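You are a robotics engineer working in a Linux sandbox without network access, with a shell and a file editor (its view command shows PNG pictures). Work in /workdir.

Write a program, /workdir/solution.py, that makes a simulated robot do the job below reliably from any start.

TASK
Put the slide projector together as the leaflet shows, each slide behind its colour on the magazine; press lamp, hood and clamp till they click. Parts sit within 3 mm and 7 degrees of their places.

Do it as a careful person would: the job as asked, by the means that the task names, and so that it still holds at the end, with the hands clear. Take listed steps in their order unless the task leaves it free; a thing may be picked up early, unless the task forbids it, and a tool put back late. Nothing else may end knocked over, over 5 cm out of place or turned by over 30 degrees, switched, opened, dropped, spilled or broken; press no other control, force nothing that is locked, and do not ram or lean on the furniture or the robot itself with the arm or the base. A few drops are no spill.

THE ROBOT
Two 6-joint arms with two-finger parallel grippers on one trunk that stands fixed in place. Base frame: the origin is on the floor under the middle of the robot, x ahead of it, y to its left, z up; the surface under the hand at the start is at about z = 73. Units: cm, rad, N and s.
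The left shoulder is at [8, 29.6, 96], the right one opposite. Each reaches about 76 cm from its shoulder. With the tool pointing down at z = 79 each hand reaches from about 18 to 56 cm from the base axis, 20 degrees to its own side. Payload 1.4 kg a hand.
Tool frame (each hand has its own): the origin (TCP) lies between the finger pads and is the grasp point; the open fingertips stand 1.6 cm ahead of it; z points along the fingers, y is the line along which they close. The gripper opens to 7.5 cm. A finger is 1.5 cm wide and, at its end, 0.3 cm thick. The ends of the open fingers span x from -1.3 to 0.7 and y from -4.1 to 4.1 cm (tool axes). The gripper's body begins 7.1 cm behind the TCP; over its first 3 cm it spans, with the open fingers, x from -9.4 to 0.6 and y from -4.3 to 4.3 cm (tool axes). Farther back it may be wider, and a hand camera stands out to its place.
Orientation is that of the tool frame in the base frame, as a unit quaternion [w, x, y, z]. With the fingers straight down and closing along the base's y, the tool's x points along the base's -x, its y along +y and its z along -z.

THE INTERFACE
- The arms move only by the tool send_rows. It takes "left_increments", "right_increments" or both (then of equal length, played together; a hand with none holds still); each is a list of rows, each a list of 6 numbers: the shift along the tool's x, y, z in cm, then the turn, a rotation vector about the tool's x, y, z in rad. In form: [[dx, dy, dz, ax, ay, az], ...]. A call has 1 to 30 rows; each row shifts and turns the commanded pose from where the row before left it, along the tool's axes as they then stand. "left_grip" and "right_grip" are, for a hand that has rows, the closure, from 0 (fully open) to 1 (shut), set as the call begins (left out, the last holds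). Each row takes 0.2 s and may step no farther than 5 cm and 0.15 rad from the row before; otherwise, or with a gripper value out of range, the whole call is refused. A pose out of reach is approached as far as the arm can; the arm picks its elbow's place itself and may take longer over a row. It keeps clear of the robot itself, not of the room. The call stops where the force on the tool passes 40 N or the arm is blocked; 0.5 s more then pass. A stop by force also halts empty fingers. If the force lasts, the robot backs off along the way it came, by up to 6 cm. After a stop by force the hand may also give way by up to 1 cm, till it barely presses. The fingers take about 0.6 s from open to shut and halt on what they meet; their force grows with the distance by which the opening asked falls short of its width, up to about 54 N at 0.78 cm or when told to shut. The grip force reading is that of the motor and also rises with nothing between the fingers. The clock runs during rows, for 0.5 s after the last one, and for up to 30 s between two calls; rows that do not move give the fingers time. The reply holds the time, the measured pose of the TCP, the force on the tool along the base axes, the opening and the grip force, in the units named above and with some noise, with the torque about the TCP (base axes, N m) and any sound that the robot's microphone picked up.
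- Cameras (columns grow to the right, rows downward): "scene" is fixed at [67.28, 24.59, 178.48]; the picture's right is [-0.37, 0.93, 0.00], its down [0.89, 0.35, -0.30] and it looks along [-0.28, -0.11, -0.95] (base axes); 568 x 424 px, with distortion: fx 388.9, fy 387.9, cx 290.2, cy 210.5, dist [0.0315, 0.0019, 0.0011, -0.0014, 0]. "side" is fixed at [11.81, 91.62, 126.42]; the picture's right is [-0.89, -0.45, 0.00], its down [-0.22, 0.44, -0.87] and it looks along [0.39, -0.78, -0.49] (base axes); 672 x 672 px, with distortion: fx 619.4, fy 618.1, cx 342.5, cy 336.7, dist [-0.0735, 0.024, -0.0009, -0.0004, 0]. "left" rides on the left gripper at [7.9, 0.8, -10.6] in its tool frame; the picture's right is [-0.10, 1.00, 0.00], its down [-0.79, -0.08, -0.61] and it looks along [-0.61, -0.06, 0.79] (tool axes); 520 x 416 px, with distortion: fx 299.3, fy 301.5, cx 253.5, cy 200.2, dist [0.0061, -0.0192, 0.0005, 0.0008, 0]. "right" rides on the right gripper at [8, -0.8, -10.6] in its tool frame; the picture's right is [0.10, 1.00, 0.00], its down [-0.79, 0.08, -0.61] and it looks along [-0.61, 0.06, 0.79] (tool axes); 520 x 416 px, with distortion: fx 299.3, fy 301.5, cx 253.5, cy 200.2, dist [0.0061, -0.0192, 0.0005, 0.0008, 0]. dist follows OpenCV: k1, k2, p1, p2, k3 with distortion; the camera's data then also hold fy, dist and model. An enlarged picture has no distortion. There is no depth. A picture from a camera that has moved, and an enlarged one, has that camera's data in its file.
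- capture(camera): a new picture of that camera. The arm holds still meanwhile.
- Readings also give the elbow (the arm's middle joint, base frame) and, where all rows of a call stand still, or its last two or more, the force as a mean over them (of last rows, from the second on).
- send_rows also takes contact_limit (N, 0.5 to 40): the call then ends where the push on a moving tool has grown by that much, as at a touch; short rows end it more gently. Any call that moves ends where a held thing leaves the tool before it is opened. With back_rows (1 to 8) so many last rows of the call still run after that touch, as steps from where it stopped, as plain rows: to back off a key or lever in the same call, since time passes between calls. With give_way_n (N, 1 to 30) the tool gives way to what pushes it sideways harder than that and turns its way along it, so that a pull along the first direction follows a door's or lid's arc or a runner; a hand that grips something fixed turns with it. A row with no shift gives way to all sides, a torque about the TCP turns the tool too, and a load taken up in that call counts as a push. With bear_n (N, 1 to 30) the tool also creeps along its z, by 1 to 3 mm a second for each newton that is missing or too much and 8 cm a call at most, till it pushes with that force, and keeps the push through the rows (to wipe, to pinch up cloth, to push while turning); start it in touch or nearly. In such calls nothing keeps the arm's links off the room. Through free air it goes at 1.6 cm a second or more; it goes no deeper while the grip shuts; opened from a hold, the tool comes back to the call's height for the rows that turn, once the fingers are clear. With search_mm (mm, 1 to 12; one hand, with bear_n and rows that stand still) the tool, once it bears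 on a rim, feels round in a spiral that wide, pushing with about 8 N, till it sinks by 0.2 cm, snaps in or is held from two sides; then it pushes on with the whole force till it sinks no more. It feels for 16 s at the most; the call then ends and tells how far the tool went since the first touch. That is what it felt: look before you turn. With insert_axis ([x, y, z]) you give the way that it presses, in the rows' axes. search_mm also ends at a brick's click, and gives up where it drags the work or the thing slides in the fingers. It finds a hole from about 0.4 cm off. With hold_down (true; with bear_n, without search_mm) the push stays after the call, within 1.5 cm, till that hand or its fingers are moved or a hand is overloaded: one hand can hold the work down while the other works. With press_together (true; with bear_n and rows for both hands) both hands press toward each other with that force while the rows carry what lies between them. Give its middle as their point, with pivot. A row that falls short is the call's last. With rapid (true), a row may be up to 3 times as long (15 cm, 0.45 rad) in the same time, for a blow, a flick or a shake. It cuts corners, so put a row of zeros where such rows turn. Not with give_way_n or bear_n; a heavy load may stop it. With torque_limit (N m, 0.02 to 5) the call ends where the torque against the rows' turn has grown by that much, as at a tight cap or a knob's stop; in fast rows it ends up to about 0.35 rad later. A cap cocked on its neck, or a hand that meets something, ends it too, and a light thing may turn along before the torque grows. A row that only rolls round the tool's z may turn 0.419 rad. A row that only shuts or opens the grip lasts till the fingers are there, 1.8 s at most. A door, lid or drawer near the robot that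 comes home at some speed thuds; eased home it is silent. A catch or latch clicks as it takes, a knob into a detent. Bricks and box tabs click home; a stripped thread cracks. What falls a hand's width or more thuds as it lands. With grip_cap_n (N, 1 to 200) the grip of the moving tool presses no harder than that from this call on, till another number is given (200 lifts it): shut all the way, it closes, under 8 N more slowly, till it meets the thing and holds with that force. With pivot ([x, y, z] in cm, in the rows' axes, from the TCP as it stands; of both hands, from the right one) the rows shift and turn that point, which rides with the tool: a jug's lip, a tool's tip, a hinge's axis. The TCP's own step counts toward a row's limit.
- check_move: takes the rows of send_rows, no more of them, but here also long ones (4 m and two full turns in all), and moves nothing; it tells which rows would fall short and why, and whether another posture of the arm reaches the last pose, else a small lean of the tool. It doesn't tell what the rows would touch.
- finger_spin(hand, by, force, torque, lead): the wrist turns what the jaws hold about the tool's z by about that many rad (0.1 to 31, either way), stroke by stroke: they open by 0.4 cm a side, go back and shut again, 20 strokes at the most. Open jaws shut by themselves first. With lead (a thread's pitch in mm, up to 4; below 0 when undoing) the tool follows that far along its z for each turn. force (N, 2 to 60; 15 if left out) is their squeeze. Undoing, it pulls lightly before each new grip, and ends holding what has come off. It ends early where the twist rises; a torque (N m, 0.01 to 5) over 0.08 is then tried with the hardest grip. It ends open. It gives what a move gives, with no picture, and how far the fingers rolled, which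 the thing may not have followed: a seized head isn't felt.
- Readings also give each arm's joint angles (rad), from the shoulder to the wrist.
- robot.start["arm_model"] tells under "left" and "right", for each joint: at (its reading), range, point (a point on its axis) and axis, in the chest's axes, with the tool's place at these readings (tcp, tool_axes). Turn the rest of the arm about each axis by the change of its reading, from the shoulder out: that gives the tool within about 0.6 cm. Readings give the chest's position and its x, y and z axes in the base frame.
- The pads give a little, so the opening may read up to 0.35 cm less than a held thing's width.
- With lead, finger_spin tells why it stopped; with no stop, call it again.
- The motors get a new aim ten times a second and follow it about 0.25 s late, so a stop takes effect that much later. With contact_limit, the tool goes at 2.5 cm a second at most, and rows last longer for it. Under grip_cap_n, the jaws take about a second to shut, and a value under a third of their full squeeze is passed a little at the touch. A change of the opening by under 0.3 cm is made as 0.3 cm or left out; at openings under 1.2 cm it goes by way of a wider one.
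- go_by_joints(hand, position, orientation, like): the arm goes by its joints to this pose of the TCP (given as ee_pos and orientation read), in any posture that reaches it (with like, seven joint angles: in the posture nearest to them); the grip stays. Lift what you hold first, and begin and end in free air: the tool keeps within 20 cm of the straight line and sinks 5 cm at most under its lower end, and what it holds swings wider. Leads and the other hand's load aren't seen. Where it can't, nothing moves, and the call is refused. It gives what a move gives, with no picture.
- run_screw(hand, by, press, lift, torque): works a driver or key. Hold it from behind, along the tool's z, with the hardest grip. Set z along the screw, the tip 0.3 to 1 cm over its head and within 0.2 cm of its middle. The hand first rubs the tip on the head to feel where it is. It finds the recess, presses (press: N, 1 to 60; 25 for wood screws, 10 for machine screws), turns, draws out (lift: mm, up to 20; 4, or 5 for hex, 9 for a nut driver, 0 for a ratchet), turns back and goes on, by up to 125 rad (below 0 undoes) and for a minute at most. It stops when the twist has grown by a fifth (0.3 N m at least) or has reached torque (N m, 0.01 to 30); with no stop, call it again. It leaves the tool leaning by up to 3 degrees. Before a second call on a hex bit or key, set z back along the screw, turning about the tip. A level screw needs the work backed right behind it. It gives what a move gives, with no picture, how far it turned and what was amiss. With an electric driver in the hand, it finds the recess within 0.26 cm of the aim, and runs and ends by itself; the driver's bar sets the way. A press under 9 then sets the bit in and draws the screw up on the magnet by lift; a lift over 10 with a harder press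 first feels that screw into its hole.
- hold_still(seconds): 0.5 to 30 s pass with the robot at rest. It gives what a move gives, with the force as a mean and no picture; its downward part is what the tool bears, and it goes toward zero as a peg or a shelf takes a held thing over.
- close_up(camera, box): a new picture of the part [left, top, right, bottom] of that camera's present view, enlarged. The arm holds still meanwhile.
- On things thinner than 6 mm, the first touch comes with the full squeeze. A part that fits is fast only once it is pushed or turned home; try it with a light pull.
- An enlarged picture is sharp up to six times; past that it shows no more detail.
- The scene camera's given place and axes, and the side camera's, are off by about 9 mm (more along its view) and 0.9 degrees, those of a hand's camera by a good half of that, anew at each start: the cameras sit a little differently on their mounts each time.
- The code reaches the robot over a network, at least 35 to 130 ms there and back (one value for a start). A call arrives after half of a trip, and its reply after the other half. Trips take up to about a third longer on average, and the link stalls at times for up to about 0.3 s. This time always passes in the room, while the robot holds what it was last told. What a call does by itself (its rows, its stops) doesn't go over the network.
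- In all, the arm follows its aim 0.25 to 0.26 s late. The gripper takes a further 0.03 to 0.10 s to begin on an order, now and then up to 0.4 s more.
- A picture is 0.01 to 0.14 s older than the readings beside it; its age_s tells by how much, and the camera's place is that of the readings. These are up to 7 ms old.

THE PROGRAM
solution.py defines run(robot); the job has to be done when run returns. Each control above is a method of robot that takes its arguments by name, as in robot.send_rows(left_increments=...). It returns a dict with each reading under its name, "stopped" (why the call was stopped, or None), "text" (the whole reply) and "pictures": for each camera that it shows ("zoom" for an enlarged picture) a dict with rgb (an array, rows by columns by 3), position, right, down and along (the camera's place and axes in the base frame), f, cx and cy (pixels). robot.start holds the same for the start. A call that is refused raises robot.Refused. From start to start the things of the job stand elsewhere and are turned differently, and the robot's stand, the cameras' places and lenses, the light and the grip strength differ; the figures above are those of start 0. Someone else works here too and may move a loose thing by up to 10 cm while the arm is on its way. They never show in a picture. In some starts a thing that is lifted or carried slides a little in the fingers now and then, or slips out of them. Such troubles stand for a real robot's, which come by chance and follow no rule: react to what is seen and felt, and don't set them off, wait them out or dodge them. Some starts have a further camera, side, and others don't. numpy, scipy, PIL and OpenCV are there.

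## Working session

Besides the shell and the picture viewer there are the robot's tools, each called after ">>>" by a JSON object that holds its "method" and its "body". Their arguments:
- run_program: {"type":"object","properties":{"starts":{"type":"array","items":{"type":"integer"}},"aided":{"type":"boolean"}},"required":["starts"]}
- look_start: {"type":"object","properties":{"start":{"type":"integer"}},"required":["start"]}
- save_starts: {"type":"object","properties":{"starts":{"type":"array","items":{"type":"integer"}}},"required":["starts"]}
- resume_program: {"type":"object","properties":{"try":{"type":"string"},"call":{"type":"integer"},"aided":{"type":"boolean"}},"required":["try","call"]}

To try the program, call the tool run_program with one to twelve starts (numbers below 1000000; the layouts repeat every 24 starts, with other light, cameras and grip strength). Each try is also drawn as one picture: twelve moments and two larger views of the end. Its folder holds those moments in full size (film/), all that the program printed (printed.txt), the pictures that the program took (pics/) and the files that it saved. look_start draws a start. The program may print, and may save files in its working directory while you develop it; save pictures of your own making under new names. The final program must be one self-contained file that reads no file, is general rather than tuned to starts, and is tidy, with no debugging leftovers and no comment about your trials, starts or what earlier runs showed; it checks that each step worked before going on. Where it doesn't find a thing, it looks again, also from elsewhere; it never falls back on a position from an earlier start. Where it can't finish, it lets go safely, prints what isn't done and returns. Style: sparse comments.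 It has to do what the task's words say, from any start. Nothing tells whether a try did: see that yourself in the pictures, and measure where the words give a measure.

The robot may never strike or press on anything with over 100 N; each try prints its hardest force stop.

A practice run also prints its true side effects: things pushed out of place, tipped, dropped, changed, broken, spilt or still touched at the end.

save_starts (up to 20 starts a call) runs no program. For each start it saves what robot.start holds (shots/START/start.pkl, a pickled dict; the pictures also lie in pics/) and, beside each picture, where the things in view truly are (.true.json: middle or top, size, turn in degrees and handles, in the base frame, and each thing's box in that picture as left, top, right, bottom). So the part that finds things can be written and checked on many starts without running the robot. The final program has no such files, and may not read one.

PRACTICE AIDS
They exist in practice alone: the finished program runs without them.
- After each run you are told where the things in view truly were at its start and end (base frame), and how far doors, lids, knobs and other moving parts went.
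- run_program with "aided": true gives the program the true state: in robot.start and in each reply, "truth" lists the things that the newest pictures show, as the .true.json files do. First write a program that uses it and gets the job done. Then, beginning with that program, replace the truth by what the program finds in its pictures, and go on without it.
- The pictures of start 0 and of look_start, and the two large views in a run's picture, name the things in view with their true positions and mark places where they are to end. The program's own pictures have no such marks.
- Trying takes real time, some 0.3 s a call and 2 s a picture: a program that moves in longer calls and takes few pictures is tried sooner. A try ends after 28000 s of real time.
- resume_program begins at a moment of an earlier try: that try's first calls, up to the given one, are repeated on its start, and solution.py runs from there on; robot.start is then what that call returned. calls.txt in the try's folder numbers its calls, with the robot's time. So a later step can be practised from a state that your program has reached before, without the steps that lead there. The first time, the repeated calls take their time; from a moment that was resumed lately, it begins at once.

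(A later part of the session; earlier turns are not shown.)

View /workdir/v/a.png

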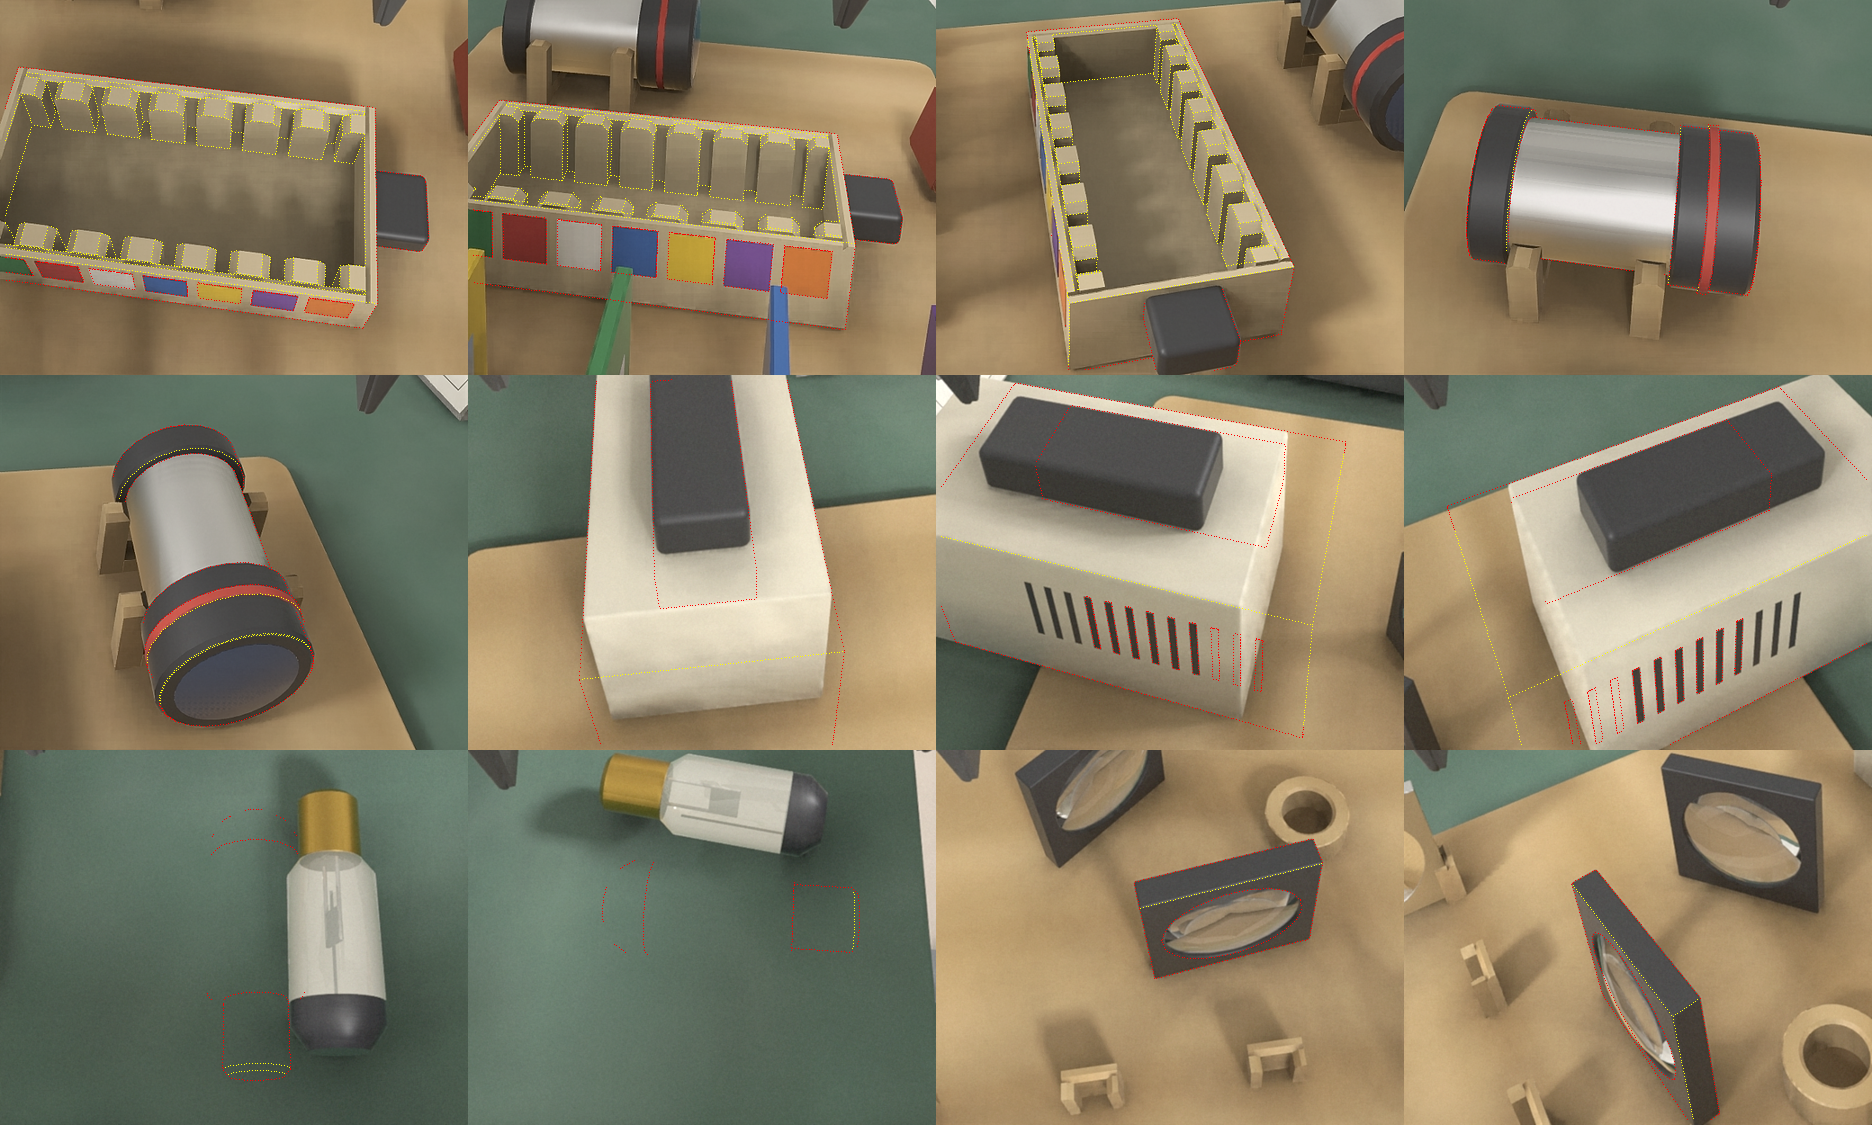

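```bash
cd /workdir && ls -la . src && wc -l src/*.py *.py
```

```text
.:
total 136
drwxr-xr-x  8 agent agent  4096 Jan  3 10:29 .
drwxr-xr-x 22 root  root   4096 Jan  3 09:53 ..
-rw-r--r--  1 agent agent  1998 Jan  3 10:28 ba.py
-rw-r--r--  1 agent agent  1975 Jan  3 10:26 dev.py
-rw-r--r--  1 agent agent  1134 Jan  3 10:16 e1.py
-rw-r--r--  1 agent agent  1836 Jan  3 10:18 e2.py
-rw-r--r--  1 agent agent  2809 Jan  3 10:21 e3.py
-rw-r--r--  1 agent agent  1216 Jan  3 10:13 exp_head.py
-rw-r--r--  1 agent agent 32252 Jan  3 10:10 layout.txt
-rw-r--r--  1 agent agent   927 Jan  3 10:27 lib.py
-rw-r--r--  1 agent agent  1814 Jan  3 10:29 m_parts.py
-rw-r--r--  1 agent agent  1016 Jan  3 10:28 m_proj.py
-rw-r--r--  1 agent agent   786 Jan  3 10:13 mont.py
-rw-r--r--  1 agent agent  4914 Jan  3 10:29 parts1.pkl
drwxr-xr-x  2 agent agent  4096 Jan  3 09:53 pics
-rw-r--r--  1 agent agent  4791 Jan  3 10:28 proj1.pkl
drwxr-xr-x  8 agent agent  4096 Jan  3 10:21 runs
drwxr-xr-x 42 agent agent  4096 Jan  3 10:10 shots
-rw-r--r--  1 agent agent 10108 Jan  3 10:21 solution.py
drwxr-xr-x  2 agent agent  4096 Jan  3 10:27 src
drwxr-xr-x  3 agent agent  4096 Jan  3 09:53 start0
drwxr-xr-x  2 agent agent  4096 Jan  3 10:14 v

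src:
total 48
drwxr-xr-x 2 agent agent  4096 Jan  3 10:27 .
drwxr-xr-x 8 agent agent  4096 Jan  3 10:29 ..
-rw-r--r-- 1 agent agent  3433 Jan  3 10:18 exp_base.py
-rw-r--r-- 1 agent agent  3866 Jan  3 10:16 kin.py
-rw-r--r-- 1 agent agent 10080 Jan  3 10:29 models.py
-rw-r--r-- 1 agent agent 10002 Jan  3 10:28 see.py
-rw-r--r-- 1 agent agent  5706 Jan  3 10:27 shape.py
   74 src/exp_base.py
  106 src/kin.py
  152 src/models.py
  197 src/see.py
  112 src/shape.py
   33 ba.py
   36 dev.py
   24 e1.py
   28 e2.py
   46 e3.py
   30 exp_head.py
   14 lib.py
   26 m_parts.py
   18 m_proj.py
   17 mont.py
  226 solution.py
 1139 total
```

```bash
cd /workdir && cat src/kin.py src/exp_base.py src/shape.py
```

```text
import numpy as np
from scipy.spatial.transform import Rotation as Rot

EX, EY, EZ = np.eye(3)


def unit(v):
    v = np.asarray(v, float)
    return v / np.linalg.norm(v, axis=-1, keepdims=True)


def rot(axis, angle=1.0):
    return Rot.from_rotvec(np.asarray(axis, float) * angle).as_matrix()


def rotvec(R):
    return Rot.from_matrix(R[..., :3, :3]).as_rotvec()


def frame(R=np.eye(3), p=(0, 0, 0)):
    T = np.eye(4)
    T[:3, :3], T[:3, 3] = R, p
    return T


def shift(x, y=None, z=None):
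    return frame(p=x if y is None else (x, y, z))


def turn(axis, angle):
    return frame(rot(axis, angle))


def inv(T):
    return frame(T[:3, :3].T, -T[:3, :3].T @ T[:3, 3])


def apply(T, P):
    return np.asarray(P, float) @ T[:3, :3].T + T[:3, 3]


def wrap(a):
    return (a + np.pi) % (2 * np.pi) - np.pi


class Kinematics:
    """Closed-form model of one arm, with its sizes taken from the robot's own description."""

    def __init__(self, model, chest):
        keep = [0, 1, 3, 4, 5, 6]
        self.at = np.array(model['at'])[keep]
        self.range = np.array(model['range'])[keep]
        self.point = np.array(model['point'])[keep] + chest
        self.axis = unit(np.array(model['axis'])[keep])
        R = Rot.from_matrix(np.array(model['tool_axes']).T).as_matrix()
        self.tool = frame(R, np.array(model['tcp']) + chest)
        P, A = self.point, self.axis
        self.base = np.array([P[0, 0], P[0, 1], P[1, 2]])
        out = np.cross(A[1], EZ)
        self.azimuth = np.arctan2(out[1], out[0])
        self.spin = np.sign(A[0, 2])
        self.r0 = (P[1] - self.base) @ out
        upper, fore = P[2] - P[1], P[3] - P[2]
        self.l1, self.l2 = np.hypot(upper @ out, upper[2]), np.hypot(fore @ out, fore[2])
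        link = np.cross(A[4], A[3])
        link *= np.sign(link @ R[:, 2])
        self.l3 = (P[4] - P[3]) @ link
        self.wrist = apply(inv(self.tool), P[3] + self.l3 * link)
        self.zero = np.zeros(6)
        self.sign = np.array([self.spin, 1, 1, 1, np.sign(A[4] @ np.cross(link, A[1])), np.sign(A[5] @ R[:, 2])])
        self.zero = self.at - self._angles(self.tool[None])[0][0]

    def _angles(self, T):
        R, W = T[:, :3, :3], T[:, :3, 3] + T[:, :3, :3] @ self.wrist - self.base
        az = np.arctan2(W[:, 1], W[:, 0])
        out = np.stack([np.cos(az), np.sin(az), 0 * az], 1)
        side = np.cross(EZ, out)
        z = R[:, :, 2]
        pitch = np.arctan2((z * out).sum(1), z[:, 2]) % (2 * np.pi)
        lean = np.arcsin(np.clip((z * side).sum(1), -1, 1))
        ahead = np.cos(pitch)[:, None] * out - np.sin(pitch)[:, None] * EZ
        roll = np.arctan2((np.cross(ahead, R[:, :, 0]) * z).sum(1), (ahead * R[:, :, 0]).sum(1))
        r = np.hypot(W[:, 0], W[:, 1]) - self.r0 - self.l3 * np.sin(pitch)
        h = W[:, 2] - self.l3 * np.cos(pitch)
        d = np.hypot(r, h)
        bend = np.arccos(np.clip((d * d - self.l1 ** 2 - self.l2 ** 2) / (2 * self.l1 * self.l2), -1, 1))
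        first = np.arctan2(r, h) - np.arctan2(self.l2 * np.sin(bend), self.l1 + self.l2 * np.cos(bend))
        q = np.stack([az, first, bend, pitch - first - bend, lean, roll], 1) * self.sign + self.zero
        return q, self.l1 + self.l2 - d

    def solve(self, T):
        """Joint angles of poses, the reach left over (cm) and the distance from the nearest joint stop (rad)."""
        q, spare = self._angles(T.reshape(-1, 4, 4))
        free = np.minimum(q - self.range[:, 0], self.range[:, 1] - q).min(1)
        return (q, spare, free) if T.ndim == 3 else (q[0], spare[0], free[0])

    def chain(self, q):
        T, out = np.eye(4), []
        for a, p, d in zip(self.axis, self.point, np.asarray(q) - self.at):
            R = rot(a, d)
            T = T @ frame(R, p - R @ p)
            out.append(T)
        return out

    def forward(self, q):
        return self.chain(q)[-1] @ self.tool

import pickle, time

class Logged:
    def __init__(self, robot):
        self.robot, self.start, self.Refused, self.log = robot, robot.start, robot.Refused, []
        self.add('start', {}, robot.start)
    def add(self, name, args, r):
        d = {k: v for k, v in r.items() if k != 'pictures'}
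        d['pictures'] = {c: {k: v for k, v in p.items() if k != 'rgb'} for c, p in r.get('pictures', {}).items()}
        self.log.append((name, args, d))
        with open('log.pkl', 'ab') as f:
            pickle.dump(self.log[-1], f)
    def __getattr__(self, name):
        def call(**k):
            r = getattr(self.robot, name)(**k)
            self.add(name, k, r)
            return r
        return call

DOWN = np.diag([-1., 1, -1])
def pose(r, h):
    q = r[h + '_orientation']
    return frame(Rot.from_quat([q[1], q[2], q[3], q[0]]).as_matrix(), r[h + '_ee_pos'])

def rows_to(A, B, step=4.0, ang=0.14):
    rv = rotvec(A[:3, :3].T @ B[:3, :3]); d = B[:3, 3] - A[:3, 3]
    n = int(max(1, np.ceil(np.linalg.norm(d) / step), np.ceil(np.linalg.norm(rv) / ang)))
    return [list((A[:3, :3] @ rot(rv, i / n)).T @ d / n) + list(rv / n) for i in range(n)]

class X:
    def __init__(s, robot):
        s.robot = Logged(robot); s.r = robot.start
        s.K = {h: Kinematics(s.r['arm_model'][h], np.array(s.r['chest position'])) for h in ('left', 'right')}
    def pose(s, h): return pose(s.r, h)
    def rows(s, h, rows, grip=None, **k):
        if grip is not None: k[h + '_grip'] = grip
        s.r = s.robot.send_rows(**{h + '_increments': rows}, **k)
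        return s.r
    def go(s, h, T, step=4.0, ang=.14, **k):
        rows = rows_to(s.pose(h), T, step, ang)
        for i in range(0, len(rows), 30): s.rows(h, rows[i:i + 30], **k)
        return s.r
    def show(s, h, tag=''):
        r = s.r
        print(tag, r['clock'], r[h + '_ee_pos'], np.round(np.degrees(rotvec(s.pose(h)[:3, :3] @ DOWN.T)), 1), 'F', r[h + '_wrist_force'], 'op', r[h + '_opening'], r[h + '_grasp_force'], r['stopped'])
    def cap(s, c):
        return s.robot.capture(camera=c)['pictures'][c]
    def zoom(s, cam, pic, P, w):
        d = np.array(P) - pic['position']; z = d @ pic['along']
        u = np.array([pic['cx'] + pic['f'] * (d @ pic['right']) / z, pic['cy'] + pic['f'] * (d @ pic['down']) / z])
        H, W = pic['rgb'].shape[:2]; h = w * H / W
        x0 = int(np.clip(u[0] - w / 2, 0, W - w)); y0 = int(np.clip(u[1] - h / 2, 0, H - h))
        return s.robot.close_up(camera=cam, box=[x0, y0, int(x0 + w), int(y0 + h)])
def tool(p, yaw=0, tilt=0, az=0):
    R = rot(EZ, np.radians(az)) @ rot(EY, -np.radians(tilt)) @ rot(EZ, np.radians(yaw - az)) @ DOWN
    return frame(R, p)
CAM = {'left': np.array([7.9, .8, -10.6]), 'right': np.array([8, -.8, -10.6])}
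def view(h, P, dist, yaw=0, tilt=0, az=0):
    T = tool([0, 0, 0], yaw, tilt, az)
    T[:3, 3] = np.array(P) - T[:3, :3] @ (CAM[h] + dist * np.array([-.33, 0, .944]))
    return T
def ok(x, h, T):
    q, spare, free = x.K[h].solve(T)
    return spare > .4 and free > .05
def goj(x, h, T, zmin=90):
    K = x.K[h]; A = x.pose(h)
    q0, q1 = K.solve(A)[0], K.solve(T)[0]
    n = int(max(np.abs(q1 - q0).max() / .1, np.linalg.norm(T[:3, 3] - A[:3, 3]) / 3, 1)) + 1
    rows = []
    for i in range(1, n + 1):
        B = K.forward(q0 + (q1 - q0) * i / n) if i < n else T
        rows += rows_to(A, B); A = B
    for i in range(0, len(rows), 30): x.rows(h, rows[i:i + 30])


class Solid:
    """A convex body lofted through rings of points. Edges: 'all', 'outline' (rounded bodies) or 'none'."""

    def __init__(self, rings, paint, edges='all'):
        V = np.array(rings, float)
        m, n = V.shape[:2]
        N = np.roll(V, -1, 1)
        normals = np.concatenate([np.cross(N[1:] - V[:-1], V[1:] - N[:-1]).reshape(-1, 3), np.cross(V[[0, -1]], N[[0, -1]]).sum(1)])
        points = np.concatenate([V[:-1].reshape(-1, 3), V[[0, -1], 0]])
        self.points = V.reshape(-1, 3)
        normals = unit(normals)
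        normals *= np.sign(((points - self.points.mean(0)) * normals).sum(1))[:, None]
        self.normals, self.offsets = normals, (normals @ self.points.T).max(1)
        side = np.arange((m - 1) * n).reshape(m - 1, n)
        faces = np.vstack([np.full(n, side.size), side, np.full(n, side.size + 1)])
        self.a = np.concatenate([self.points, V[:-1].reshape(-1, 3)])
        self.b = np.concatenate([N.reshape(-1, 3), V[1:].reshape(-1, 3)])
        self.n1 = normals[np.concatenate([faces[:-1].ravel(), side.ravel()])]
        self.n2 = normals[np.concatenate([faces[1:].ravel(), np.roll(side, 1, 1).ravel()])]
        self.crease = ((self.n1 * self.n2).sum(1) < 0.88) & (edges == 'all')
        self.paint, self.drawn = paint, edges != 'none'


def lift(outline, z, axis=2):
    ring = np.column_stack([outline, np.full(len(outline), z)])
    return ring[:, [[2, 0, 1], [0, 2, 1], [0, 1, 2]][axis]]


def rectangle(x0, x1, y0, y1, radius=0.0, steps=4):
    (x0, x1), (y0, y1) = sorted((x0, x1)), sorted((y0, y1))
    if not radius:
        return np.array([[x1, y1], [x0, y1], [x0, y0], [x1, y0]])
    a = np.linspace(0, np.pi / 2, steps)
    corners = rectangle(x0 + radius, x1 - radius, y0 + radius, y1 - radius)
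    return np.vstack([c + radius * np.column_stack([np.cos(a + k * np.pi / 2), np.sin(a + k * np.pi / 2)]) for k, c in enumerate(corners)])


def circle(radius, centre=(0, 0), n=24):
    a = np.arange(n) * 2 * np.pi / n
    return radius * np.column_stack([np.cos(a), np.sin(a)]) + centre


def prism(outline, lo, hi, paint, axis=2, edges='all'):
    return Solid([lift(outline, lo, axis), lift(outline, hi, axis)], paint, edges)


def box(x0, x1, y0, y1, z0, z1, paint, edges='all'):
    return prism(rectangle(x0, x1, y0, y1), z0, z1, paint, 2, edges)


def bevelled(x0, x1, y0, y1, z0, z1, depth, cuts, paint):
    """A box whose end at z1 is drawn in by cuts = (at x0, at x1, at y0, at y1) over the last depth."""
    sx, sy, sz = np.sign([x1 - x0, y1 - y0, z1 - z0])
    foot, top = rectangle(x0, x1, y0, y1), rectangle(x0 + sx * cuts[0], x1 - sx * cuts[1], y0 + sy * cuts[2], y1 - sy * cuts[3])
    return Solid([lift(foot, z0), lift(foot, z1 - sz * depth), lift(top, z1)], paint)


def rounded(x0, x1, y0, y1, z0, z1, corner, fillet, paint, foot=True, steps=3):
    a = np.linspace(0, np.pi / 2, 3)
    levels = [(z0 + fillet * (1 - np.cos(t)), fillet * (1 - np.sin(t))) for t in a] if foot else [(z0, 0)]
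    levels += [(z1 - fillet * (1 - np.sin(t)), fillet * (1 - np.cos(t))) for t in a]
    return Solid([lift(rectangle(x0 + d, x1 - d, y0 + d, y1 - d, max(corner - d, 0.02), steps), z) for z, d in levels], paint, 'outline')


def lathe(profile, paint, axis=2, centre=(0, 0), edges='all'):
    return Solid([lift(circle(r, centre), z, axis) for z, r in profile], paint, edges)


class Model:
    def __init__(self, solids):
        self.solids = solids
        drawn = [(k, s) for k, s in enumerate(solids) if s.drawn] or [(0, solids[0])]
        for name in ('a', 'b', 'n1', 'n2', 'crease'):
            setattr(self, name, np.concatenate([getattr(s, name) for _, s in drawn]))
        self.owner = np.concatenate([np.full(len(s.a), k) for k, s in drawn])
        self.low = np.array([s.points.min(0) for s in solids])
        self.high = np.array([s.points.max(0) for s in solids])
        self.points = np.concatenate([s.points for s in solids])
        self.centre = (self.low.min(0) + self.high.max(0)) / 2
        self.radius = np.linalg.norm(self.points - self.centre, axis=1).max()


def cast(origin, rays, scene):
    """First hits of unit rays on a list of (model, pose): range, model, solid, paint and normal."""
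    n = len(rays)
    reach, normal = np.full(n, 1e4), np.zeros((n, 3))
    which, solid, paint = np.full(n, -1), np.full(n, -1), np.zeros(n, int)
    for k, (model, T) in enumerate(scene):
        o, D = (origin - T[:3, 3]) @ T[:3, :3], rays @ T[:3, :3]
        c = model.centre - o
        near = np.flatnonzero(c @ c - (D @ c) ** 2 < model.radius ** 2)
        if not len(near):
            continue
        slope = (1 / (D[near] + 1e-9)).astype(np.float32)
        enter, leave = -np.inf, np.inf
        for i in range(3):
            t0 = (model.low[:, i] - o[i] - 1e-3).astype(np.float32)[:, None] * slope[:, i]
            t1 = (model.high[:, i] - o[i] + 1e-3).astype(np.float32)[:, None] * slope[:, i]
            enter, leave = np.maximum(enter, np.minimum(t0, t1)), np.minimum(leave, np.maximum(t0, t1))
        inside = (enter < leave) & (leave > 0) & (enter < reach[near])
        for j in np.flatnonzero(inside.any(1)):
            s, i = model.solids[j], near[inside[j]]
            along = D[i] @ s.normals.T + 1e-12
            t = (s.offsets - s.normals @ o) / along
            front = np.where(along < 0, t, -np.inf)
            face, first = front.argmax(1), front.max(1)
            hit = (first < np.where(along > 0, t, np.inf).min(1)) & (first > 0) & (first < reach[i] - 1e-4)
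            i = i[hit]
            reach[i], which[i], solid[i], paint[i], normal[i] = first[hit], k, j, PAINTS[s.paint], s.normals[face[hit]] @ T[:3, :3].T
    return reach, which, solid, paint, normal
```

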